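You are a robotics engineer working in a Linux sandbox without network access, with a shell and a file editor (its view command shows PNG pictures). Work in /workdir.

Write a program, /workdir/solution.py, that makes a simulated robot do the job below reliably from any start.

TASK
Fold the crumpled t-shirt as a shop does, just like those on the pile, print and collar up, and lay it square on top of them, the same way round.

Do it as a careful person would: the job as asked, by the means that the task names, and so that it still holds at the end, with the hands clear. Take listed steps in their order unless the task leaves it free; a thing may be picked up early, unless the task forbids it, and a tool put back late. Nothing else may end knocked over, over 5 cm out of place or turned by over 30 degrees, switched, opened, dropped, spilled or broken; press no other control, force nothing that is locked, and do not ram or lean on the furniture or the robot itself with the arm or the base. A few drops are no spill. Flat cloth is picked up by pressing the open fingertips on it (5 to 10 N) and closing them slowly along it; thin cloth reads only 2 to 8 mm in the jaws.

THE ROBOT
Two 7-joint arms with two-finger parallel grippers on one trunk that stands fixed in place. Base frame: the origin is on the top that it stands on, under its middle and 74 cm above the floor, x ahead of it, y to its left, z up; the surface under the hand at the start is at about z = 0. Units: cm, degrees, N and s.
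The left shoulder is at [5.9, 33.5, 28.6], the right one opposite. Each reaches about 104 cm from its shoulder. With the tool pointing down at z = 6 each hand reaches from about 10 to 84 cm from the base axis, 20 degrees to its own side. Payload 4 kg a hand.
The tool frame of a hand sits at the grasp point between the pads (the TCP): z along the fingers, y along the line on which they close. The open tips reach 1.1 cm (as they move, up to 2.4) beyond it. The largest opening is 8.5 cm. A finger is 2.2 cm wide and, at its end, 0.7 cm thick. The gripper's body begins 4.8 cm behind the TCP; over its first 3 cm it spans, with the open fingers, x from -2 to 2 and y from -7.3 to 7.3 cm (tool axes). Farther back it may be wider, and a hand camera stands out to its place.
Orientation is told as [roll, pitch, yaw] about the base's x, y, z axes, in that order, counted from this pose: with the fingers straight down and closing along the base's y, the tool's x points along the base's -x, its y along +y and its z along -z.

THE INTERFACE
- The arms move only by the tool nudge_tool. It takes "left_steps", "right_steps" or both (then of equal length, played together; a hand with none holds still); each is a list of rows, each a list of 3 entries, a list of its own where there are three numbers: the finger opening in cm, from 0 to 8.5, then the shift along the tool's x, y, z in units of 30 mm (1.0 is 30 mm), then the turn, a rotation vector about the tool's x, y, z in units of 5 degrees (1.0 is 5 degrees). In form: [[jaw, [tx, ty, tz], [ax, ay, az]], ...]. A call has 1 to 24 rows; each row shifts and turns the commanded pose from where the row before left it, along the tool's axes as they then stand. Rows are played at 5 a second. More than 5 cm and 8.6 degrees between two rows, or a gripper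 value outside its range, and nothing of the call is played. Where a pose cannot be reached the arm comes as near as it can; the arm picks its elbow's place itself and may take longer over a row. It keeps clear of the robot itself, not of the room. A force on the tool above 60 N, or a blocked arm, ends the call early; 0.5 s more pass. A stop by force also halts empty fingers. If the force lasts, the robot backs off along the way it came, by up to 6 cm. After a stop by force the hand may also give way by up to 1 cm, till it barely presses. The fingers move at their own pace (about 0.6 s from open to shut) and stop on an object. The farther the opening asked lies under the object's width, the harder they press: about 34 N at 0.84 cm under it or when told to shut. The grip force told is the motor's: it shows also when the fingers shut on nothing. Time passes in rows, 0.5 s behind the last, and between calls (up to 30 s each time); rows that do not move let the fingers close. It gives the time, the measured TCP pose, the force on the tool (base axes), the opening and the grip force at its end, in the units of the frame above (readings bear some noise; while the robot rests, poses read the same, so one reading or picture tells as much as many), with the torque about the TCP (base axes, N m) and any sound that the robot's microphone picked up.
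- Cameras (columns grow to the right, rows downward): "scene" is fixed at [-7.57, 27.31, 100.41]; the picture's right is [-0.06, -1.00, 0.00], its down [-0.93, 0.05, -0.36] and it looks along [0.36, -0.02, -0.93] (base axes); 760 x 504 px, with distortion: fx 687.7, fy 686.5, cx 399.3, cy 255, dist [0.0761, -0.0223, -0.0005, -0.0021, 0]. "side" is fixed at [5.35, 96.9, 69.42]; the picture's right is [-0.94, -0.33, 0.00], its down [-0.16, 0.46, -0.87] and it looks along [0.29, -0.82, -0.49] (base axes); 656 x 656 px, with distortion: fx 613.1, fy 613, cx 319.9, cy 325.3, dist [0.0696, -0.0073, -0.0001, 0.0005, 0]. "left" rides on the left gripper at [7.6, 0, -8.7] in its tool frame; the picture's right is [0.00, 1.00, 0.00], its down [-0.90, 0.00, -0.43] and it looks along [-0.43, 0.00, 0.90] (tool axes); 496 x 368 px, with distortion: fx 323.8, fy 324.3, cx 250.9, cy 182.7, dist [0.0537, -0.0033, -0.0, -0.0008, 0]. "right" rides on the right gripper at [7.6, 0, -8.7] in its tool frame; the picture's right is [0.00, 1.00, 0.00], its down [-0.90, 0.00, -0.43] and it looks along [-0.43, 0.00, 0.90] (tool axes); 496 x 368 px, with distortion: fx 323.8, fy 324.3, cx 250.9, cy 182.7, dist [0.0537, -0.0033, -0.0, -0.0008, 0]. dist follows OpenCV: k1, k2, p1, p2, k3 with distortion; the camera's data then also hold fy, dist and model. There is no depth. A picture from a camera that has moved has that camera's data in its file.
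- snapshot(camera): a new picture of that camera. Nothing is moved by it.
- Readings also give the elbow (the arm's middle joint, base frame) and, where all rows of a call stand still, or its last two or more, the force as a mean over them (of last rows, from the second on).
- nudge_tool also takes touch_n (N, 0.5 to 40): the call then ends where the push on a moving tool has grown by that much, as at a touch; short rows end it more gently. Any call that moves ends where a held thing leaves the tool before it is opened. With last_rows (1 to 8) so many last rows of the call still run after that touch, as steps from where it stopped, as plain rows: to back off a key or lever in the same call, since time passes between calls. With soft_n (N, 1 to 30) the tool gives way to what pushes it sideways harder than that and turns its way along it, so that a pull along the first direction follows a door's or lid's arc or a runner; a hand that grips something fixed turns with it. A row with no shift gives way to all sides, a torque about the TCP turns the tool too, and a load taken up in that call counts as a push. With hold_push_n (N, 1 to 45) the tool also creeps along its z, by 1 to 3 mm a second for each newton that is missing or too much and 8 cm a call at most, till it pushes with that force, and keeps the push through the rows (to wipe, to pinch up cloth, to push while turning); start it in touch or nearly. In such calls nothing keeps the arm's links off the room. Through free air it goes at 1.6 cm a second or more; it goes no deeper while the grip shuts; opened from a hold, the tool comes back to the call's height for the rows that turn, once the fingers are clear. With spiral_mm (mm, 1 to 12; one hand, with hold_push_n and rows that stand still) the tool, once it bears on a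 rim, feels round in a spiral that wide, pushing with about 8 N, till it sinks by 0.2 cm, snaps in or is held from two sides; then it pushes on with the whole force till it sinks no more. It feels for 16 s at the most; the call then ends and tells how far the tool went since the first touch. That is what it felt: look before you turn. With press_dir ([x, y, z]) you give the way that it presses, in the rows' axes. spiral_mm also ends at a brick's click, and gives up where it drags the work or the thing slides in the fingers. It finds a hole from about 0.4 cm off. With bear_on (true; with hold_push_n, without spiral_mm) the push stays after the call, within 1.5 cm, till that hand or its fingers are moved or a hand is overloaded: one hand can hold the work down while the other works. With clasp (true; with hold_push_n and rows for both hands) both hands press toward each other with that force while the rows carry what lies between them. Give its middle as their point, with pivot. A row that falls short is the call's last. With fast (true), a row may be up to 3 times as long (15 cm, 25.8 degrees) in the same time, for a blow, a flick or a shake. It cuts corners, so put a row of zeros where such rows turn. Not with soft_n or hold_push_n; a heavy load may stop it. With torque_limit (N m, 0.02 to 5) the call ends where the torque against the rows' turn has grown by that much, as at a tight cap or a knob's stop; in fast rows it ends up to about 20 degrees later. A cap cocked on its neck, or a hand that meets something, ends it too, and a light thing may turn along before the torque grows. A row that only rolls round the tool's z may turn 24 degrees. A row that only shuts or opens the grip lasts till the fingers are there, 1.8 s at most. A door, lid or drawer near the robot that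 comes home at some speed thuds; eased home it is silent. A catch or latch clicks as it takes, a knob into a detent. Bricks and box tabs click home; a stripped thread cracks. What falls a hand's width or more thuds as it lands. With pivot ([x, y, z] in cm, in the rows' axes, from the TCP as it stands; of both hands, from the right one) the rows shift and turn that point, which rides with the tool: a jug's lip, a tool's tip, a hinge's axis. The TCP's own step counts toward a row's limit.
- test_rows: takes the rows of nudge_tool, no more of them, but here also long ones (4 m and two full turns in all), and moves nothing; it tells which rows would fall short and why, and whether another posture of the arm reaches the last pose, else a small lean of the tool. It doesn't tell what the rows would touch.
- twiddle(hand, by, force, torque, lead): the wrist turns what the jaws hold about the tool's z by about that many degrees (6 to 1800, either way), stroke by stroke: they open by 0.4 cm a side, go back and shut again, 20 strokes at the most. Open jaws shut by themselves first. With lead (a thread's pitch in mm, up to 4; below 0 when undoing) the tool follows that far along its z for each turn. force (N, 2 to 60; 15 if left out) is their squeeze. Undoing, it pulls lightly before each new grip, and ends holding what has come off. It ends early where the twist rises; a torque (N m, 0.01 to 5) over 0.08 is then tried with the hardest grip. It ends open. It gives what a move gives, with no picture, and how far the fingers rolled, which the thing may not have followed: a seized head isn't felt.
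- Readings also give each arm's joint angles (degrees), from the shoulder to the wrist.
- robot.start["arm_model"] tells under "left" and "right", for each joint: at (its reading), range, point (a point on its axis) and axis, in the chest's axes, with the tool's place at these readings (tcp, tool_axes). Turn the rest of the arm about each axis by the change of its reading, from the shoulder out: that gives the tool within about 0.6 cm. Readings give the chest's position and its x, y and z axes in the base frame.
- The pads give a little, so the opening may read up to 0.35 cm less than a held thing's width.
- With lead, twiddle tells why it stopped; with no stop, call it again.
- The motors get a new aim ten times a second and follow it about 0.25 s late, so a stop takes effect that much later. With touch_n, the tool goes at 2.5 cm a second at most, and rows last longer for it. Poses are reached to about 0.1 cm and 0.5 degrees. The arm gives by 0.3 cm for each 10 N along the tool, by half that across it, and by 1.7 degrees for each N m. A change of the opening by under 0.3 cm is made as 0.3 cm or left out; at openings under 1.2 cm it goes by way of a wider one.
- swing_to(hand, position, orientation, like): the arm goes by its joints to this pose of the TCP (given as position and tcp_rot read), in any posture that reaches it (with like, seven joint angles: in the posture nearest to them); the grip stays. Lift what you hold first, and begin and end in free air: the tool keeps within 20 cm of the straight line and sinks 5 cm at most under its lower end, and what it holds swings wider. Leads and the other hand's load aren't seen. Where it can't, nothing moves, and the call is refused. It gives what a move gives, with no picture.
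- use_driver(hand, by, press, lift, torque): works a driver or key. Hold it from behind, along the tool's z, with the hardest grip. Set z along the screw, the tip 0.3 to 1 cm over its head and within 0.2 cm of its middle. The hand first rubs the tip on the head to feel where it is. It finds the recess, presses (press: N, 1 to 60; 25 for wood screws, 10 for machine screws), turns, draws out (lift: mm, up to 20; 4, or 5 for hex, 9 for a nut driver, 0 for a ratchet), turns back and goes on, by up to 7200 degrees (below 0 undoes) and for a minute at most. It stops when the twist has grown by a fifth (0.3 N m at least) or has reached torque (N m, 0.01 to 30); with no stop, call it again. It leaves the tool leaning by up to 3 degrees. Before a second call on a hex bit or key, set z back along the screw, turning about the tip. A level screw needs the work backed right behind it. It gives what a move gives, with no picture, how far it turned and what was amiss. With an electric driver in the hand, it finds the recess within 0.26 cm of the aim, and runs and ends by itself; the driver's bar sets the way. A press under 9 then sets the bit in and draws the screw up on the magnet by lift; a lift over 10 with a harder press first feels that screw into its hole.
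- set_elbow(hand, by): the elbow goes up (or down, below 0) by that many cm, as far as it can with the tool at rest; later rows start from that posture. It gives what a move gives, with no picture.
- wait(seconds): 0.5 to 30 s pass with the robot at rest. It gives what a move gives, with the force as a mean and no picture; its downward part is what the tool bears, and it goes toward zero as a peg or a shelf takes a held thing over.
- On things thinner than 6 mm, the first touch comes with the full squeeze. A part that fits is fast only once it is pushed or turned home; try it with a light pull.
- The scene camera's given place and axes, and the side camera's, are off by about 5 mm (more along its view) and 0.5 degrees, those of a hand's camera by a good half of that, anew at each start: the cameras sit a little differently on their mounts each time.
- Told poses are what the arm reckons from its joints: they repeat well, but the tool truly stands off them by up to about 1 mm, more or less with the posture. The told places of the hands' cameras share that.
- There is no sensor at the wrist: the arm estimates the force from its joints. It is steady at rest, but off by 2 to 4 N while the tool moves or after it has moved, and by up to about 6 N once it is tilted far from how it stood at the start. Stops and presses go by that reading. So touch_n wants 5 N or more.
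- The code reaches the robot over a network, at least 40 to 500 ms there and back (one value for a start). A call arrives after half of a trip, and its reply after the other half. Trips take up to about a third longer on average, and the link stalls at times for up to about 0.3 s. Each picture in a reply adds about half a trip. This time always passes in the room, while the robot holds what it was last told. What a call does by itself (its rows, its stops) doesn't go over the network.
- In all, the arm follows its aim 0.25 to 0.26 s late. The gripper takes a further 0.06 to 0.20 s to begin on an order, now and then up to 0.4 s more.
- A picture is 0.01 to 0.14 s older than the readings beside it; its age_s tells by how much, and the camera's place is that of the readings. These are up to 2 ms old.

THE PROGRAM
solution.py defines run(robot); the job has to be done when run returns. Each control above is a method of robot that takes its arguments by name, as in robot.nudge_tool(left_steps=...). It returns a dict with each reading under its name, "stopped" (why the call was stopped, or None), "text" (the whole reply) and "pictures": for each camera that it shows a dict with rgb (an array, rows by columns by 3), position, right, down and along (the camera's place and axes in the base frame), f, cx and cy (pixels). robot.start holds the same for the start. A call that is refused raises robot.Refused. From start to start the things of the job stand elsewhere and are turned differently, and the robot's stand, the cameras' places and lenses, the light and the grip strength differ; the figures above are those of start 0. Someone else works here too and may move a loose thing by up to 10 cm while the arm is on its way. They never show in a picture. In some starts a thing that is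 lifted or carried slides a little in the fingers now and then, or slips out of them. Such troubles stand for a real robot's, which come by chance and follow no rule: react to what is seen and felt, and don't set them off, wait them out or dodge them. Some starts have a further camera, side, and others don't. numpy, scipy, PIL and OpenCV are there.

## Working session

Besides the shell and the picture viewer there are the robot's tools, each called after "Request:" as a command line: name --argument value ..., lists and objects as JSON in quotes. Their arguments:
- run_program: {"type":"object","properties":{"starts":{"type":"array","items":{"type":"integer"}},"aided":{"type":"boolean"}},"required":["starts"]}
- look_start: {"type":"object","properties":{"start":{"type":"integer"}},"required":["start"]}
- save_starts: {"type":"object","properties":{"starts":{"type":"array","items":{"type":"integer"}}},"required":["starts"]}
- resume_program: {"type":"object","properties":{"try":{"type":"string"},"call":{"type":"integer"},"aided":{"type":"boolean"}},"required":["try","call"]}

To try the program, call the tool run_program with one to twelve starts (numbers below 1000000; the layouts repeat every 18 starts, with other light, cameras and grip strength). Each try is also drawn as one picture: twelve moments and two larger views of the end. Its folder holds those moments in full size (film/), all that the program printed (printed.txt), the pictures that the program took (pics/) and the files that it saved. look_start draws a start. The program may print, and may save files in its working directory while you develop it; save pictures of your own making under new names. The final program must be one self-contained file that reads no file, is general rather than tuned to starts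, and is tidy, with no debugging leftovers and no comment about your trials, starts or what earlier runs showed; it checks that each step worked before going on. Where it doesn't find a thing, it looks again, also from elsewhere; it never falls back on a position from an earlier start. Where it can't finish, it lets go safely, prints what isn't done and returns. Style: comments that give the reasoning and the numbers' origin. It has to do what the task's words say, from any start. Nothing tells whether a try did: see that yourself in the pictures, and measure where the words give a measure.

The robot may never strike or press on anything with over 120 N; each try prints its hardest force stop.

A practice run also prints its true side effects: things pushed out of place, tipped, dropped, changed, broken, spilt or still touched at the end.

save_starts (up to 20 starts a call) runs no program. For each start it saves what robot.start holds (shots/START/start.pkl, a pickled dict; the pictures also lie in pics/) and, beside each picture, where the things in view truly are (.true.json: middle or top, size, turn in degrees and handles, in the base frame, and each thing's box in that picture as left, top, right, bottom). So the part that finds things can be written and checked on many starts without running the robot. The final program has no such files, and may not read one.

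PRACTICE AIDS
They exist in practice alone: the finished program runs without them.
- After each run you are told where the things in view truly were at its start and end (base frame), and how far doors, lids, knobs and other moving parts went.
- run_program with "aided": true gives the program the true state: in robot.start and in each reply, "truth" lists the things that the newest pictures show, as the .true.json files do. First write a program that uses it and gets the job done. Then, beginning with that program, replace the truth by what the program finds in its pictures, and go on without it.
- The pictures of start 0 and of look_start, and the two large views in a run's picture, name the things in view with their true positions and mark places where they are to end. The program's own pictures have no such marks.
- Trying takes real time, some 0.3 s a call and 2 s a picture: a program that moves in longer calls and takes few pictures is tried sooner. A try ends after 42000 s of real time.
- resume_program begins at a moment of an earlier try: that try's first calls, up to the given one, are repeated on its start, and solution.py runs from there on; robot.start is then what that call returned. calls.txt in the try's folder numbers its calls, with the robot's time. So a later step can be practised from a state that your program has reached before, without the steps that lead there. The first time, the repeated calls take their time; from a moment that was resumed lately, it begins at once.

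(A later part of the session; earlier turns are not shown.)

View /workdir/view/a.png

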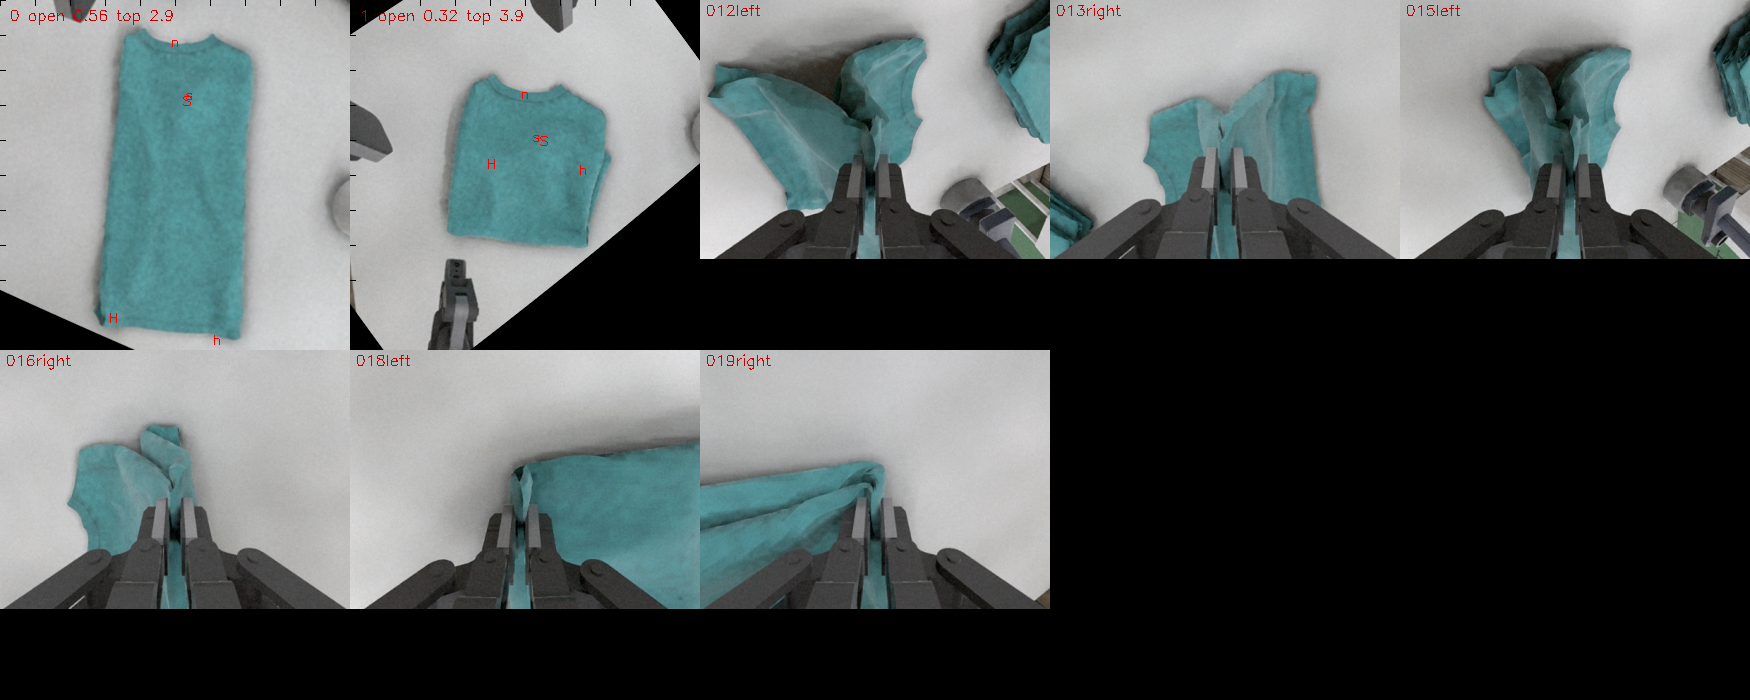

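```bash
cd /workdir && cat dev/a_base.py dev/b_room.py
```

```text
import itertools
import re

import cv2
import numpy as np
from scipy import ndimage
from scipy.optimize import minimize
from scipy.sparse.csgraph import dijkstra
from scipy.spatial.transform import Rotation

HANDS = ('left', 'right')
OTHER = {'left': 'right', 'right': 'left'}
UP = np.array([0., 0., 1.])


class Trouble(Exception):
    """A step could not be planned, or did not go as planned."""


# ---------------------------------------------------------------- geometry

def unit(v):
    v = np.asarray(v, float)
    return v / np.maximum(np.linalg.norm(v, axis=-1, keepdims=True), 1e-9)


def heading(deg):
    return np.array([np.cos(np.radians(deg)), np.sin(np.radians(deg))])


def bearing(v):
    return np.degrees(np.arctan2(v[1], v[0]))


def wrap(deg):
    return (deg + 180) % 360 - 180


def turn2(deg):
    c, s = heading(deg)
    return np.array([[c, -s], [s, c]])


def at(xy, z):
    return np.array([xy[0], xy[1], z], float)


def about(axis, deg):
    """Rotation matrices about base axis 0, 1 or 2; deg may be an array."""
    a = np.radians(np.asarray(deg, float))
    i, j = (axis + 1) % 3, (axis + 2) % 3
    R = np.zeros(a.shape + (3, 3))
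    R[..., axis, axis] = 1
    R[..., i, i] = R[..., j, j] = np.cos(a)
    R[..., j, i] = np.sin(a)
    R[..., i, j] = -np.sin(a)
    return R


TOOL_DOWN = np.diag([-1., 1., -1.])


def tool(yaw, pitch=0., roll=0.):
    """Tool axes for told angles. At pitch 0 the hand's camera looks toward the yaw;
    a positive pitch tips the fingers toward the camera's side."""
    return about(2, yaw) @ about(1, pitch) @ about(0, roll) @ TOOL_DOWN


def told_angles(R):
    return Rotation.from_matrix(R @ TOOL_DOWN).as_euler('xyz', degrees=True)


def turn_between(A, B):
    return Rotation.from_matrix(A.T @ B).as_rotvec(degrees=True)


# ---------------------------------------------------------------- cameras

def project(cam, points):
    """Pixels of base-frame points; far outside the picture for what the lens cannot see."""
    d = np.asarray(points, float) - cam['position']
    depth = d @ cam['along']
    x, y = (d @ cam[k] / np.maximum(depth, 1e-3) for k in ('right', 'down'))
    k1, k2, p1, p2, k3 = cam.get('dist', np.zeros(5))
    r2 = np.minimum(x * x + y * y, 2.0)
    gain = 1 + r2 * (k1 + r2 * (k2 + r2 * k3))
    u = x * gain + 2 * p1 * x * y + p2 * (r2 + 2 * x * x)
    v = y * gain + 2 * p2 * x * y + p1 * (r2 + 2 * y * y)
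    pixel = np.stack([cam['cx'] + cam['f'] * u, cam['cy'] + cam.get('fy', cam['f']) * v], -1)
    return np.where(((depth < 1) | (r2 >= 2.0))[..., None], -1e4, pixel)


def on_plane(cam, pixels, z):
    """Where the rays through these pixels meet the level z."""
    K = np.array([[cam['f'], 0, cam['cx']], [0, cam.get('fy', cam['f']), cam['cy']], [0, 0, 1]])
    xy = cv2.undistortPoints(np.asarray(pixels, float).reshape(-1, 1, 2), K,
                             np.asarray(cam.get('dist', np.zeros(5)), float)).reshape(-1, 2)
    ray = xy[:, :1] * cam['right'] + xy[:, 1:] * cam['down'] + cam['along']
    reach = (z - cam['position'][2]) / np.minimum(ray[:, 2], -0.05)
    return (cam['position'] + ray * reach[:, None])[:, :2]


class Chart:
    """A square map of a level plane; its columns run along `angle`, its rows 90 degrees on."""

    def __init__(self, centre, half, scale, angle=0.):
        self.centre, self.scale, self.axes = np.asarray(centre, float), scale, turn2(angle)
        self.n = int(2 * half * scale)

    def world(self, pixels):
        return self.centre + (np.asarray(pixels) - (self.n - 1) / 2) / self.scale @ self.axes.T

    def pixel(self, xy):
        return (np.asarray(xy) - self.centre) @ self.axes * self.scale + (self.n - 1) / 2

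    def cells(self):
        return self.world(np.stack(np.meshgrid(np.arange(self.n), np.arange(self.n)), -1))

    def warp(self, cam, z, *images):
        xy = self.cells()
        uv = project(cam, np.dstack([xy, np.full(xy.shape[:2], z)])).astype(np.float32)
        return [cv2.remap(np.asarray(im, np.float32), uv[..., 0], uv[..., 1], cv2.INTER_LINEAR) for im in images]

    def fill(self, polygon):
        out = np.zeros((self.n, self.n), np.uint8)
        cv2.fillPoly(out, [np.round(self.pixel(polygon) * 16).astype(np.int32)], 1, shift=4)
        return out > 0

    def read(self, image, xy):
        p = self.pixel(xy)
        return ndimage.map_coordinates(np.asarray(image, np.float32), [p[..., 1], p[..., 0]], order=1, mode='nearest')


def disc(radius):
    r = max(1, int(round(radius)))
    return cv2.getStructuringElement(cv2.MORPH_ELLIPSE, (2 * r + 1, 2 * r + 1))


def grow(mask, radius):
    return cv2.dilate(mask.astype(np.uint8), disc(radius)) > 0


def shrink(mask, radius):
    return cv2.erode(mask.astype(np.uint8), disc(radius)) > 0


# ---------------------------------------------------------------- the robot's body

# Link lengths as read off robot.start['arm_model']; its side offsets (under 1 cm) are left to the margins.
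SHOULDER = {'left': np.array([6., 33., 28.6]), 'right': np.array([6., -33., 28.6])}
MIRROR = {'left': 1, 'right': -1}
UPPER_ARM, FOREARM, WRIST_TO_TCP = 42.1, 31.4, 31.0
JOINT_LIMIT = np.array([175, 126, 175, 145, 175, 117, 175])
LENS = np.array([7.6, 0., -8.7])
LENS_PITCH = 25.5  # the pitch at which a hand's camera looks straight down
# Balls (x, y, z, radius) that cover the hand, in tool axes: fingers, knuckles, body, camera, wrist module.
HAND_BALLS = np.array([[0, 2, -1, 2.2], [0, -2, -1, 2.2], [0, 4, -6, 3.4], [0, -4, -6, 3.4], [0, 0, -11, 4.8],
                       [8, 0, -9.5, 2.8], [0, 0, -16, 4.6], [5.5, 2.5, -16, 3], [5.5, -2.5, -16, 3],
                       [0, 0, -21, 4.6], [0, 0, -26, 4.8], [0, 0, -31, 6]])
# Balls that cover the camera mast between the arms, as triangulated from the fixed cameras.
MAST = np.array([[1.5, 0, 5, 6], [-6, 0, 7, 6], [-12, 0, 78, 9]]
                + [[0.5 - 0.22 * z, 0, z, 3] for z in range(12, 76, 4)])


def forward(hand, q):
    """Elbow, wrist and tool axes for joint angles q[..., 7]."""
    q, s = np.asarray(q, float), MIRROR[hand]
    R = about(2, -s * q[..., 0]) @ about(1, q[..., 1])
    elbow = SHOULDER[hand] + UPPER_ARM * R[..., 2]
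    R = R @ about(2, s * q[..., 2]) @ about(1, q[..., 3])
    wrist = elbow + FOREARM * R[..., 2]
    return elbow, wrist, R @ about(2, s * q[..., 4]) @ about(1, q[..., 5]) @ about(2, s * q[..., 6] + 180)


def inverse(hand, p, R):
    """Joint angles with the elbow up, the posture the arm itself keeps to; NaN out of reach."""
    s = MIRROR[hand]
    w = p - WRIST_TO_TCP * R[..., 2] - SHOULDER[hand]
    azimuth = np.degrees(np.arctan2(w[..., 1], w[..., 0]))
    span = np.linalg.norm(w, axis=-1)
    with np.errstate(invalid='ignore'):
        bend = np.arccos((span ** 2 - UPPER_ARM ** 2 - FOREARM ** 2) / (2 * UPPER_ARM * FOREARM))
    lean = np.arccos(w[..., 2] / span) - np.arctan2(FOREARM * np.sin(bend), UPPER_ARM + FOREARM * np.cos(bend))
    W = np.swapaxes(about(2, azimuth) @ about(1, np.degrees(lean + bend)), -1, -2) @ R
    wrist = np.degrees([np.arctan2(W[..., 1, 2], W[..., 0, 2]), np.arccos(np.clip(W[..., 2, 2], -1, 1)),
                        np.arctan2(-W[..., 2, 1], W[..., 2, 0])])
    return np.stack([-s * azimuth, np.degrees(lean), 0 * span, np.degrees(bend),
                     s * wrist[0], wrist[1], s * wrist[2]], -1)


def arm_balls(hand, q):
    """Balls [..., n, 4] that cover the moving links; the hand's come last."""
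    elbow, wrist, R = forward(hand, q)
    shoulder = np.broadcast_to(SHOULDER[hand], elbow.shape)
    links = [shoulder + t * (elbow - shoulder) for t in np.linspace(0.16, 1, 7)]
    links += [elbow + t * (wrist - elbow) for t in (0.2, 0.4, 0.6, 0.8)]
    tcp = wrist + WRIST_TO_TCP * R[..., 2]
    centres = np.concatenate([np.stack(links, -2), tcp[..., None, :] + HAND_BALLS[:, :3] @ np.swapaxes(R, -1, -2)], -2)
    radii = np.r_[6, 5.2, 5, 5, 5, 5.5, 7, 5.5, 5, 5, 5, HAND_BALLS[:, 3]]
    return np.concatenate([centres, np.broadcast_to(radii[:, None], centres.shape[:-1] + (1,))], -1)


def column_balls(hand):
    return np.array([[*SHOULDER[hand][:2], z, r] for z, r in ((3, 5), (9, 5), (15, 5), (21, 5.5), (28, 7))])


def gap_between(a, b):
    """The narrowest gap between two sets of balls."""
    d = np.linalg.norm(a[..., :, None, :3] - b[..., None, :, :3], axis=-1) - a[..., :, None, 3] - b[..., None, :, 3]
    return d.min((-1, -2))


def hidden_by_robot(cam, name, joints):
    """The pixels of a picture that the robot covers."""
    h, w = cam['rgb'].shape[:2]
    mask = np.zeros((h, w), np.uint8)
    balls = [MAST] + [column_balls(k) for k in HANDS]
    for k in HANDS:
        arm = arm_balls(k, joints[k])
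        balls.append(arm[:-len(HAND_BALLS)] if k == name else arm)
    balls = np.vstack(balls)
    shell = unit([d for d in itertools.product((-1, 0, 1), repeat=3) if any(d)])
    for outline in project(cam, balls[:, None, :3] + shell * (balls[:, None, 3:] + 1.5)):
        outline = outline[outline[:, 0] > -5e3]
        if len(outline) > 2:
            cv2.fillConvexPoly(mask, cv2.convexHull(outline.astype(np.int32)), 1)
    if name in HANDS:
        # The hand's own open fingers: blocks from 4 cm out, and from just beyond their tips back.
        for side in (-1, 1):
            block = np.array(list(itertools.product((-1.25, 1.3), (4.05 * side, 5.5 * side), (1.3, -4.5)))) - LENS
            view = dict(cam, position=np.zeros(3), right=np.array([0, 1., 0]),
                        down=np.array([-.902, 0, -.431]), along=np.array([-.431, 0, .902]))
            outline = np.vstack([project(view, block), [[w / 2 + side * w * 0.6, h * 0.9], [w / 2 + side * w * 0.6, h * 1.2]]])
            cv2.fillConvexPoly(mask, cv2.convexHull(outline.astype(np.int32)), 1)
    return mask > 0


# ---------------------------------------------------------------- the room

def cloth_pixels(rgb):
    """Teal and the print's blue. The table is grey and the wall brown, so neither lacks this much red."""
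    r, g, b = np.moveaxis(cv2.GaussianBlur(np.asarray(rgb, np.float32), (0, 0), 0.7), -1, 0)
    return ((g + b) / 2 - r > 0.24 * np.maximum(g, b) + 3) & (b > 0.75 * g)


class Room:
    """The table top as a rectangle, and which of its sides have a wall, voted from every picture so far."""

    def __init__(self):
        self.chart = Chart((10, 0), 130, 1.0)
        self.seen, self.alike, self.joined, self.wood = np.zeros((4, self.chart.n, self.chart.n))
        # The robot stands on the table, so the strip that joins its three feet is table.
        self.feet = np.array([[x + dx, y + dy] for x, y in ((6, 33), (6, -33), (0, 0))
                              for dx, dy in ((3, 0), (-3, 0), (0, 3), (0, -3))], float)
        self.top = self.chart.fill(cv2.convexHull(self.feet.astype(np.float32))[:, 0])
        self.pile = None
        self.shaded = np.linalg.norm(self.chart.cells()[:, :, None] - self.feet, axis=-1).min(-1) < 6

    def add(self, cam):
        """Vote for the cells that are smooth and of the table's colour, and against the others."""
        rgb = cv2.GaussianBlur(cam['rgb'].astype(np.float32), (0, 0), 1.5) + 2
        light = np.log(rgb.mean(-1))
        rough = np.hypot(cv2.Sobel(light, -1, 1, 0), cv2.Sobel(light, -1, 0, 1)) / 8
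        cloth = cloth_pixels(cam['rgb'])
        rgb, rough, free, cloth = self.chart.warp(cam, 0, rgb, cv2.dilate(rough, disc(1)), ~cam['hidden'], cloth)
        free = (free > 0.99) & ~grow(cloth > 0.2, 4) & ~self.shaded
        sample = free & self.top
        if sample.sum() < 40:
            return
        tint = np.log(np.maximum(rgb, 1) / np.median(rgb[sample], 0))
        light, warmth = tint.mean(-1), tint[..., 0] - tint[..., 2]
        alike = (abs(warmth) < 0.055) & (light > -0.35) & (light < 0.3) & (rough < 0.012)
        # Grey flagstones have the table's colour, but an edge always parts them from it.
        parts = ndimage.label(alike & free)[0]
        self.joined += np.isin(parts, parts[sample & alike])
        self.alike += free & alike
        self.seen += free
        self.wood += free * ((warmth > 0.13) & (light < -0.3))

    def fit(self):
        """The rectangle round the feet that gathers the most votes; unseen cells count slightly against."""
        score = np.select([self.seen == 0, 2 * self.alike < self.seen, self.joined > 0], [-0.05, -8, 1], 0.3)
        best = max(self._fit_at(score, a) for a in range(0, 90, 3))
        _, self.angle, lo, hi = max(self._fit_at(score, best[1] + a) for a in np.arange(-2, 2.1, 0.5))
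        self.axes, self.lo, self.hi = turn2(self.angle), np.array(lo), np.array(hi)
        self.corners = np.array([lo, (hi[0], lo[1]), hi, (lo[0], hi[1])]) @ self.axes.T
        self.top |= shrink(self.chart.fill(self.corners), 3) & (score > 0)
        self.sides = [(s * self.axes[:, k], s * bound[k]) for k in (0, 1) for s, bound in ((-1, lo), (1, hi))]
        cells = self.chart.cells()
        wood = []
        for i, (normal, offset) in enumerate(self.sides):
            k = 1 - i // 2
            beyond, along = cells @ normal - offset, cells @ self.axes[:, k]
            strip = (beyond > 2) & (beyond < 14) & (along > lo[k]) & (along < hi[k])
            wood.append((self.wood[strip].sum() + 30) / (self.seen[strip].sum() + 50))
        # The table is pushed up to the wall with its woodiest long side; a sign on that wall is flush with the
        # edge. Any other side that may have a wall beyond it gets 15 cm of air.
        k = int(np.argmin(self.hi - self.lo))
        self.back = 2 * k + int(wood[2 * k + 1] > wood[2 * k])
        self.walls = [(normal, offset + (1 if i == self.back else 15)) for i, (normal, offset) in enumerate(self.sides)
                      if i == self.back or (wood[i] > 0.45 and i // 2 != k)]

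    def _fit_at(self, score, angle):
        turned = Chart((0, 0), 130, 1.0, angle)
        total = cv2.integral(self.chart.read(score, turned.cells()).astype(np.float64))
        feet = turned.pixel(self.feet).astype(int)
        (u0, v0), (u1, v1) = feet.min(0), feet.max(0)
        a, b, c, d = u0, u1, v0, v1
        for _ in range(5):
            run = total[d] - total[c]
            a, b = np.argmin(run[:u0 + 1]), u1 + np.argmax(run[u1:])
            run = total[:, b] - total[:, a]
            c, d = np.argmin(run[:v0 + 1]), v1 + np.argmax(run[v1:])
        half = turned.n / 2
        return run[d] - run[c], angle, (a - half, c - half), (b - half, d - half)

    def clearance(self, balls):
        """How far balls [..., n, 4] keep from the walls, the table and the pile."""
        xy, z, r = balls[..., :2], balls[..., 2], balls[..., 3]
        gap = z - r + 1
        for normal, offset in self.walls:
            gap = np.minimum(gap, offset - xy @ normal - r)
        if self.pile:
            outside = np.maximum(abs(self.pile.local(xy)) - self.pile.size / 2, 0)
            gap = np.minimum(gap, np.sqrt((outside ** 2).sum(-1) + np.maximum(z - self.pile.top, 0) ** 2) - r + 1)
        return gap.min(-1)

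    def elbow_room(self, xy):
        """How far points on the table lie from the robot's feet, the pile and the wall; and from the open edges."""
        blocked = np.minimum(self.sides[self.back][1] + 1 - xy @ self.sides[self.back][0], 99)
        for x, y, r in ((6, 33, 5), (6, -33, 5), (0, 0, 5.5)):
            blocked = np.minimum(blocked, np.linalg.norm(xy - (x, y), axis=-1) - r)
        if self.pile:
            outside = abs(self.pile.local(xy)) - self.pile.size / 2 - 0.7
            blocked = np.minimum(blocked, np.linalg.norm(np.maximum(outside, 0), axis=-1) + np.minimum(outside.max(-1), 0))
        # The fitted rectangle is about 1 cm shy of each true edge, whose blur votes against it.
        return blocked, np.min([offset + 1 - xy @ normal for normal, offset in self.sides], 0)
```

```bash
cd /workdir && cat dev/c_plan.py dev/d_arms.py dev/e_eyes.py
```

```text
# ---------------------------------------------------------------- planning the arms

TIP = 2.3  # the nearly shut fingertips reach this far beyond the TCP; paths are told for that point
SELF_GAP = 1.5  # kept between the robot's own parts, beyond the balls that cover them
APPROACH = 11  # the height from which the fingertips go straight down
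LEAN_STEP = 8
LEANS = np.array([(x, y) for x in range(-48, 49, LEAN_STEP) for y in range(-48, 49, LEAN_STEP)
                  if np.hypot(x, y) < 51], float)
LEAN_CHANGE = np.linalg.norm(LEANS[:, None] - LEANS, axis=-1)
FIXED_PARTS = {h: np.vstack([MAST, column_balls(OTHER[h])]) for h in HANDS}


def leaned(yaw, lean):
    """Tool axes at this yaw, with the hand's body leaning from upright by the level vector `lean` (degrees)."""
    lean = np.asarray(lean, float)
    axis = np.stack([-lean[..., 1], lean[..., 0], 0 * lean[..., 0]], -1)
    tilt = Rotation.from_rotvec(axis.reshape(-1, 3), degrees=True).as_matrix().reshape(lean.shape[:-1] + (3, 3))
    return tilt @ tool(yaw)


def joints_for(hand, tip, R):
    return inverse(hand, tip - TIP * R[..., 2], R)


def slack(room, hand, q, other=None):
    """The least room (cm) that postures q leave to anything; 4 degrees to a joint's end count as 1 cm."""
    lost = np.isnan(q).any(-1)
    q = np.nan_to_num(q)
    balls = arm_balls(hand, q)
    gaps = [room.clearance(balls), gap_between(balls, FIXED_PARTS[hand]) - SELF_GAP,
            gap_between(balls[..., -len(HAND_BALLS):, :], column_balls(hand)) - SELF_GAP,
            (JOINT_LIMIT - (8, 5, 0, 3, 70, 5, 14) - abs(q)).min(-1) / 4,
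            (q[..., 3] - 26) / 5, (q[..., 5] - 14) / 4]  # a straight elbow or wrist is singular
    if other is not None:
        gaps.append(gap_between(balls, other) - SELF_GAP)
    return np.where(lost, -20, np.min(gaps, 0))


class Way:
    """How a pinched point is to be carried: the fingertips' points, and how far the cloth has turned at each.
    The jaws close along the bearing `closing`, give or take `play`; `wish` are the leans that suit the cloth best."""

    def __init__(self, tips, turns, closing, play=30, wish=0.):
        self.tips, self.closing, self.play = np.asarray(tips, float), closing, play
        self.turns = np.broadcast_to(np.asarray(turns, float), len(self.tips))
        self.wish = np.broadcast_to(wish, (len(self.tips), 2))

    def holds(self, room, hand):
        """The ways for this hand to pinch, best first: (cost, yaw, lean). Both fingertips must meet the
        table together, so the hand may lean only about the line on which they close."""
        off, side, pitch = np.array(list(itertools.product(np.linspace(-self.play, self.play, 1 + 2 * (self.play // 15)),
                                                           (90, -90), range(-40, 41, 8)))).T
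        yaw = self.closing + side + off
        lean = heading(yaw).T * pitch[:, None]
        R = leaned(yaw, lean)
        room_left = np.minimum(*(slack(room, hand, joints_for(hand, self.tips[0] + z * UP, R)) for z in (0, APPROACH)))
        # The last joint is at mid range with the camera outward; it must not run into its end on the way.
        azimuth = np.unwrap(bearing((self.tips - SHOULDER[hand]).T), period=360)
        wound = abs(wrap(yaw - azimuth[0] - 180)[:, None] + self.turns - azimuth + azimuth[0]).max(1)
        cost = (((lean - self.wish[0]) ** 2).sum(1) / 600 + (off / 40) ** 2 + np.maximum(1.5 - room_left, 0) ** 2
                + (np.maximum(wound - 110, 0) / 30) ** 2)
        return [(cost[i], yaw[i], lean[i]) for i in np.argsort(cost) if room_left[i] > 0 and wound[i] < 160]


class Track:
    """A way with a hand on it: the tool's yaw and lean at each point."""

    def __init__(self, hand, way, yaw, lean):
        self.hand, self.tips, self.wish, self.yaws = hand, way.tips.copy(), way.wish, yaw + way.turns
        self.leans = np.tile(lean, (len(self.tips), 1))

    def axes(self):
        return leaned(self.yaws, self.leans)

    def joints(self):
        return joints_for(self.hand, self.tips, self.axes())

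    def balls(self):
        return arm_balls(self.hand, np.nan_to_num(self.joints()))

    def poses(self):
        return [(tip - TIP * R[:, 2], R) for tip, R in zip(self.tips, self.axes())]

    def choose_leans(self, room, other):
        """Lean as little as reach and clearance allow: a shortest path over a grid of leans."""
        R = leaned(self.yaws[:, None], np.broadcast_to(LEANS, (len(self.tips),) + LEANS.shape))
        room_left = slack(room, self.hand, joints_for(self.hand, self.tips[:, None], R), other[:, None])
        cost = ((LEANS - self.wish[:, None]) ** 2).sum(-1) / 900 + 3 * np.maximum(1.2 - room_left, 0) ** 2 + 30 * (room_left < 0)
        change = np.where(LEAN_CHANGE < 2.3 * LEAN_STEP, (LEAN_CHANGE / 14) ** 2, 1e4)
        total, back = (np.linalg.norm(LEANS - self.leans[0], axis=-1) / 8) ** 2 + cost[1], []
        for row in cost[2:]:
            ways = total[:, None] + change
            back.append(ways.argmin(0))
            total = ways.min(0) + row
        nodes = [int(total.argmin())]
        for step in back[::-1]:
            nodes.append(step[nodes[-1]])
        self.leans[1:] = LEANS[nodes[::-1]]


class Carry:
    """Tracks that are played together, with the resting posture of a hand that has none."""

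    def __init__(self, room, tracks):
        self.room, self.tracks, self.hands, self.rest = room, tracks, [t.hand for t in tracks], {}
        for t in tracks:
            t.choose_leans(room, np.full((len(t.tips), 1, 4), (0, 0, -99, 1)))
        if len(tracks) == 1:
            idle, t = OTHER[tracks[0].hand], tracks[0]
            cloth = np.array([[x, y, z, 8] for x, y, top in t.tips for z in (0, top / 2)])
            self.rest[idle] = parking(room, idle, np.vstack([t.balls()[::2, 5::2].reshape(-1, 4), cloth]))
        for t in (tracks + tracks[::-1][1:]):
            if self.least_slack() > 1.2:
                break
            t.choose_leans(room, self.beside(t))
        self.slack = min(self.least_slack(), self.choose_approach())
        self.strain = sum(((t.leans - t.wish)[[0, -1]] ** 2).sum() / 600 + ((t.leans - t.wish) ** 2).sum(1).mean() / 900
                          for t in tracks) + max(1.2 - self.slack, 0) ** 2

    def beside(self, track):
        other = OTHER[track.hand]
        if other in self.rest:
            return np.tile(arm_balls(other, self.rest[other]), (len(track.tips), 1, 1))
        return next(t.balls() for t in self.tracks if t.hand == other)

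    def least_slack(self):
        # A jump of a wrist joint means that it would have to turn through its end.
        return min(-20 if abs(np.diff(t.joints(), axis=0)).max() > 100 else
                   slack(self.room, t.hand, t.joints(), self.beside(t)).min() for t in self.tracks)

    def choose_approach(self):
        """The postures from which the hands go down to pinch: two hands start a little apart, so that the
        second can swing in beside the first. Returns the room that they leave."""
        middle, options = np.mean([t.tips[0] for t in self.tracks], 0), []
        for spread in (0, 2, 4):
            q = {t.hand: joints_for(t.hand, t.tips[0] + APPROACH * UP + spread * unit(t.tips[0] - middle), t.axes()[0])
                 for t in self.tracks} | self.rest
            balls = {h: arm_balls(h, np.nan_to_num(q[h])) for h in HANDS}
            room_left = min(slack(self.room, h, q[h], balls[OTHER[h]]) for h in self.hands)
            options.append((min(room_left, 1) + min(gap_between(*balls.values()), 7) / 10 - spread / 100, room_left, q))
        _, room_left, self.approach = max(options, key=lambda o: o[0])
        return room_left

    def paths(self, first, end=None):
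        return {t.hand: t.poses()[first:end] for t in self.tracks}


def plan_carry(room, ways, orders=None, tries=3):
    """The best Carry along these ways (one or two), or None."""
    options = []
    for hands in orders or itertools.permutations(HANDS, len(ways)):
        holds = [way.holds(room, hand)[:14] for hand, way in zip(hands, ways)]
        if not all(holds):
            continue
        balls = [np.array([arm_balls(hand, joints_for(hand, way.tips[0], leaned(yaw, lean))) for _, yaw, lean in some])
                 for hand, way, some in zip(hands, ways, holds)]
        apart = gap_between(balls[0][:, None], balls[1]) - SELF_GAP if len(ways) > 1 else np.full(len(holds[0]), 9.)
        for pick in np.argwhere(apart > 0):
            chosen = [some[i] for some, i in zip(holds, pick)]
            options.append((sum(c[0] for c in chosen) + max(1.5 - apart[tuple(pick)], 0) ** 2, hands, chosen))
    best, tried = None, []
    for _, hands, chosen in sorted(options, key=lambda o: o[0]):
        yaws = np.array([c[1] for c in chosen])
        if any(hands == h and abs(wrap(yaws - y)).max() < 40 for h, y in tried):
            continue
        tried.append((hands, yaws))
        carry = Carry(room, [Track(h, way, yaw, lean) for h, way, (_, yaw, lean) in zip(hands, ways, chosen)])
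        if carry.slack > 0 and (best is None or carry.strain < best.strain):
            best = carry
        if len(tried) >= tries or (best and best.strain < 1.5):
            break
    return best


def route(room, hand, start, goal, other):
    """Joint waypoints from start to goal, clear of everything and above the cloth; None if there are none."""
    ends = np.array([start, goal], float)
    least = min(0.5, slack(room, hand, ends, other).min() - 0.3)
    floor = min(11, (arm_balls(hand, ends)[..., 2] - arm_balls(hand, ends)[..., 3]).min() - 1)

    def free(a, b):
        q = np.linspace(a, b, 3 + int(abs(b - a)[:4].max() / 4 + abs(b - a)[4:].max() / 15))
        balls = arm_balls(hand, q)
        return slack(room, hand, q, other).min() >= least and (balls[..., 2] - balls[..., 3]).min() >= floor

    # Detours lead through postures with the arm drawn in or raised. The shortest way is tried,
    # and a blocked piece of it struck off, till one is free.
    vias = np.array([[b, lean, 0, bend, 0, wrist, ends[:, 6].mean()] for b in range(-160, 161, 20) for lean, bend, wrist in
                     ((-12, 100, 92), (-25, 125, 80), (-8, 78, 108), (10, 95, 75), (-30, 100, 108), (5, 125, 50), (-38, 135, 75))])
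    nodes = np.vstack([ends, vias[slack(room, hand, vias, other) > 0.5]])
    apart = abs(nodes[:, None] - nodes) @ (1, 1, .5, .7, .2, .3, .1)
    length, tested = apart + 25, set()
    length[2:, 2:][apart[2:, 2:] > 110] = np.inf
    for _ in range(150):
        before = dijkstra(length, indices=1, return_predecessors=True)[1]
        if before[0] < 0:
            break
        way = [0]
        while way[-1] != 1:
            way.append(before[way[-1]])
        for a, b in zip(way, way[1:]):
            if (a, b) not in tested and not free(nodes[a], nodes[b]):
                length[a, b] = length[b, a] = np.inf
                break
            tested.add((a, b))
        else:
            return list(nodes[way[1:]])
    return None


def parking(room, hand, away_from):
    """The drawn-in posture that keeps the arm farthest from these balls."""
    q = np.array([[b, lean, 0, bend, 0, 180 - lean - bend, 0] for b in range(-130, 131, 10)
                  for lean, bend in ((-10, 100), (-20, 122))], float)
    apart = gap_between(arm_balls(hand, q)[:, 5:], away_from)
    score = np.minimum(apart, 28) - 10 * np.maximum(1.5 - slack(room, hand, q), 0) - abs(q[:, 0]) / 40
    return q[score.argmax()]


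# ---------------------------------------------------------------- moving the arms

class Arms:
    """The robot's calls in base-frame terms."""

    def __init__(self, robot, room):
        self.robot, self.room, self.state = robot, room, robot.start
        self.jaw = {h: 8.5 for h in HANDS}

    def pose(self, hand):
        roll, pitch, yaw = self.state[hand + '_tcp_rot']
        return np.array(self.state[hand + '_position'], float), tool(yaw, pitch, roll)

    def tip(self, hand):
        p, R = self.pose(hand)
        return p + TIP * R[:, 2]

    def joints(self, hand):
        return np.array(self.state[hand + '_joint angles'], float)

    def balls(self, hand):
        return arm_balls(hand, self.joints(hand))

    def gap(self, hand):
        return self.state[hand + '_finger_gap']

    def mark(self, name, cam):
        return dict(cam, rgb=balanced(cam['rgb']), hidden=hidden_by_robot(cam, name, {h: self.joints(h) for h in HANDS}))

    def picture(self, name):
        return self.mark(name, self.robot.snapshot(camera=name)['pictures'][name])

    def _send(self, rows, **options):
        self.state = self.robot.nudge_tool(**{h + '_steps': r for h, r in rows.items()}, **options)

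    def play(self, paths, stride=4.8, **options):
        """Run the hands through lists of poses; True if they arrived. A row that falls short ends its call,
        so the rest is sent again from there, without the pose that was out of reach."""
        goals = list(zip(*paths.values()))
        while goals:
            here = {h: self.pose(h) for h in paths}
            rows, leg_of_row = {h: [] for h in paths}, []
            for leg, goal in enumerate(goals):
                steps = {h: (p - here[h][0], turn_between(here[h][1], R)) for h, (p, R) in zip(paths, goal)}
                n = max(1 + int(max(np.linalg.norm(d) / stride, np.linalg.norm(w) / 8.3)) for d, w in steps.values())
                for (h, (d, w)), pose in zip(steps.items(), goal):
                    for i in range(n):
                        R = here[h][1] @ Rotation.from_rotvec(w * i / n, degrees=True).as_matrix()
                        rows[h].append([float(self.jaw[h]), (R.T @ d / n / 3).tolist(), (w / n / 5).tolist()])
                    here[h] = pose
                leg_of_row += [leg] * n
            self._send({h: r[:24] for h, r in rows.items()}, **options)
            if self.state['stopped']:
                return False
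            short = re.search(r'as far as the arm can: row (\d+)', self.state['text'])
            goals = goals[leg_of_row[int(short[1]) - 1] + 1:] if short else goals[(leg_of_row + [len(goals)])[min(24, len(leg_of_row))]:]
        return all(np.linalg.norm(self.pose(h)[0] - path[-1][0]) < 2 for h, path in paths.items())

    def must_play(self, paths, **options):
        """Like play, but only the cloth's slipping out may end the move early."""
        if not self.play(paths, **options) and 'left the tool' not in (self.state['stopped'] or ''):
            raise Trouble('an arm did not get along its way: %s' % (self.state['stopped'] or 'out of reach'))

    def work_jaws(self, openings, **options):
        self._send({h: [[float(w), [0, 0, 0], [0, 0, 0]] for w in ws] for h, ws in openings.items()}, **options)
        self.jaw.update({h: ws[-1] for h, ws in openings.items()})

    def _swing(self, hand, goal):
        """By the joints, in pieces whose bow stays well within the 20 cm that swing_to allows."""
        start = self.joints(hand)
        pieces = 1 + int(abs(goal - start)[0] * 0.011)
        for q in np.linspace(start, goal, pieces + 1)[1:]:
            _, wrist, R = forward(hand, q)
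            p = wrist + WRIST_TO_TCP * R[:, 2]
            try:
                self.state = self.robot.swing_to(hand=hand, position=p.tolist(), orientation=told_angles(R).tolist(),
                                                 like=q.tolist())
            except self.robot.Refused:
                _, wrists, axes = forward(hand, np.linspace(self.joints(hand), q, 12)[1:])
                self.play({hand: list(zip(wrists + WRIST_TO_TCP * axes[..., 2], axes))})
            if np.linalg.norm(self.pose(hand)[0] - p) > 2:
                raise Trouble('the %s arm did not get to where it was sent' % hand)

    def find_ways(self, goals, making_way=True):
        """Moves [(hand, waypoints)] that bring the arms to these postures, one making way if need be."""
        orders = [[(h, goals[h]) for h in order] for order in itertools.permutations(goals)]
        for h in HANDS if making_way else ():
            passing = np.vstack([arm_balls(OTHER[h], q) for q in
                                 np.linspace(self.joints(OTHER[h]), goals.get(OTHER[h], self.joints(OTHER[h])), 4)])
            orders.append([(h, parking(self.room, h, passing))] + [(k, goals[k]) for k in (OTHER[h], h) if k in goals])
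        for order in orders:
            now, moves = {h: self.joints(h) for h in HANDS}, []
            for hand, goal in order:
                way = route(self.room, hand, now[hand], goal, arm_balls(OTHER[hand], now[OTHER[hand]]))
                if way is None or slack(self.room, hand, goal, arm_balls(OTHER[hand], now[OTHER[hand]])) < -0.5:
                    break
                moves.append((hand, way))
                now[hand] = goal
            else:
                return moves
        return None

    def travel(self, goals):
        moves = self.find_ways(goals)
        if moves is None:
            raise Trouble('no free way for the arms')
        for hand, way in moves:
            for q in way:
                if abs(q - self.joints(hand)).max() > 3:
                    self._swing(hand, q)


# ---------------------------------------------------------------- looking

def balanced(rgb):
    """The picture with the table, its largest bright and colourless part, made a neutral 180."""
    px = rgb[::4, ::4].reshape(-1, 3).astype(np.float32)
    plain = px[np.ptp(px, axis=1) < 0.27 * px.max(1)]
    if len(plain) < 300:
        return rgb.astype(np.float32)
    light = plain.sum(1)
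    return rgb * (180 / np.maximum(np.median(plain[light >= np.median(light)], 0), 1)).astype(np.float32)


def in_view(lens, eye, R, points, balls):
    """Which points a hand's camera at `eye` would see past its open fingers and the robot's links."""
    h, w = lens['rgb'].shape[:2]
    u, v = project(dict(lens, position=eye, right=R[:, 1], down=R @ (-.902, 0, -.431), along=R @ (-.431, 0, .902)),
                   points).T
    framed = (u > 6) & (u < w - 6) & (v > 6) & (v < h - 6) & ((v < 0.6 * h) | (abs(u - w / 2) < 0.2 * w))
    rays, centres = points - eye, balls[:, :3] - eye
    t = np.clip(rays @ centres.T / (rays ** 2).sum(1)[:, None], 0, 1)
    return framed & (np.linalg.norm(t[..., None] * rays[:, None] - centres, axis=-1) > balls[:, 3] + 1).all(1)


def look_at(arms, points, heights=(50, 57, 64), avoid=()):
    """A hand's picture of these points from as nearly above as may be, and away from the places in `avoid`."""
    room, centre = arms.room, (points.min(0) + points.max(0)) / 2
    eyes = np.array([centre + (x, y, z) for x in range(-24, 25, 8) for y in range(-24, 25, 8) for z in heights])
    eyes, yaws = np.repeat(eyes, 12, 0), np.tile(np.arange(0, 360, 30), len(eyes))
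    off = eyes - centre
    slant = np.degrees(np.arctan2(np.hypot(*off[:, :2].T), off[:, 2]))
    # The points are put 8 degrees above the middle of the picture, whose lower corners the fingers cover.
    R = leaned(0, unit(off[:, :2]) * slant[:, None]) @ TOOL_DOWN @ tool(yaws, LENS_PITCH - 8)
    cost = (slant / 20) ** 2 + off[:, 2] / 40
    for place in avoid:
        cost += np.maximum(18 - np.linalg.norm((eyes - place)[:, :2], axis=1), 0)
    sight = np.array([[*(centre + (0, 0, z)), np.ptp(points[:, :2], axis=0).max() / 2.5] for z in (0, 25, 50)])
    options = []
    for hand in HANDS:
        other, lens = OTHER[hand], arms.robot.start['pictures'][hand]
        q = inverse(hand, eyes - R @ LENS, R)
        for rest, effort in ((arms.joints(other), 0), (parking(room, other, np.vstack([sight, column_balls(hand)])), .3)):
            beside = arm_balls(other, rest)
            able = np.flatnonzero(slack(room, hand, q, beside) > 1)
            for i in able[np.argsort(cost[able])[:150]]:
                balls = np.vstack([beside, MAST, *map(column_balls, HANDS), arm_balls(hand, q[i])[:-len(HAND_BALLS)]])
                missed = 1 - in_view(lens, eyes[i], R[i], points, balls).mean()
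                way = abs(q[i] - arms.joints(hand)).max() / 400
                options.append((20 * missed + cost[i] + effort + way, hand, {other: rest, hand: q[i]}))
    for _, hand, goals in sorted(options, key=lambda o: o[0])[:25]:
        if arms.find_ways(goals) is not None:
            arms.travel(goals)
            if arms.jaw[hand] < 8.5:
                arms.work_jaws({hand: [8.5]})
            cam = arms.picture(hand)
            room.add(cam)
            return cam
    raise Trouble('no place to look from')


def patch(centre, radius, z=0.):
    """Points that fill a level disc."""
    return np.array([at(centre + radius * r * heading(a), z) for r in (0.5, 1) for a in range(0, 360, 20)])
```

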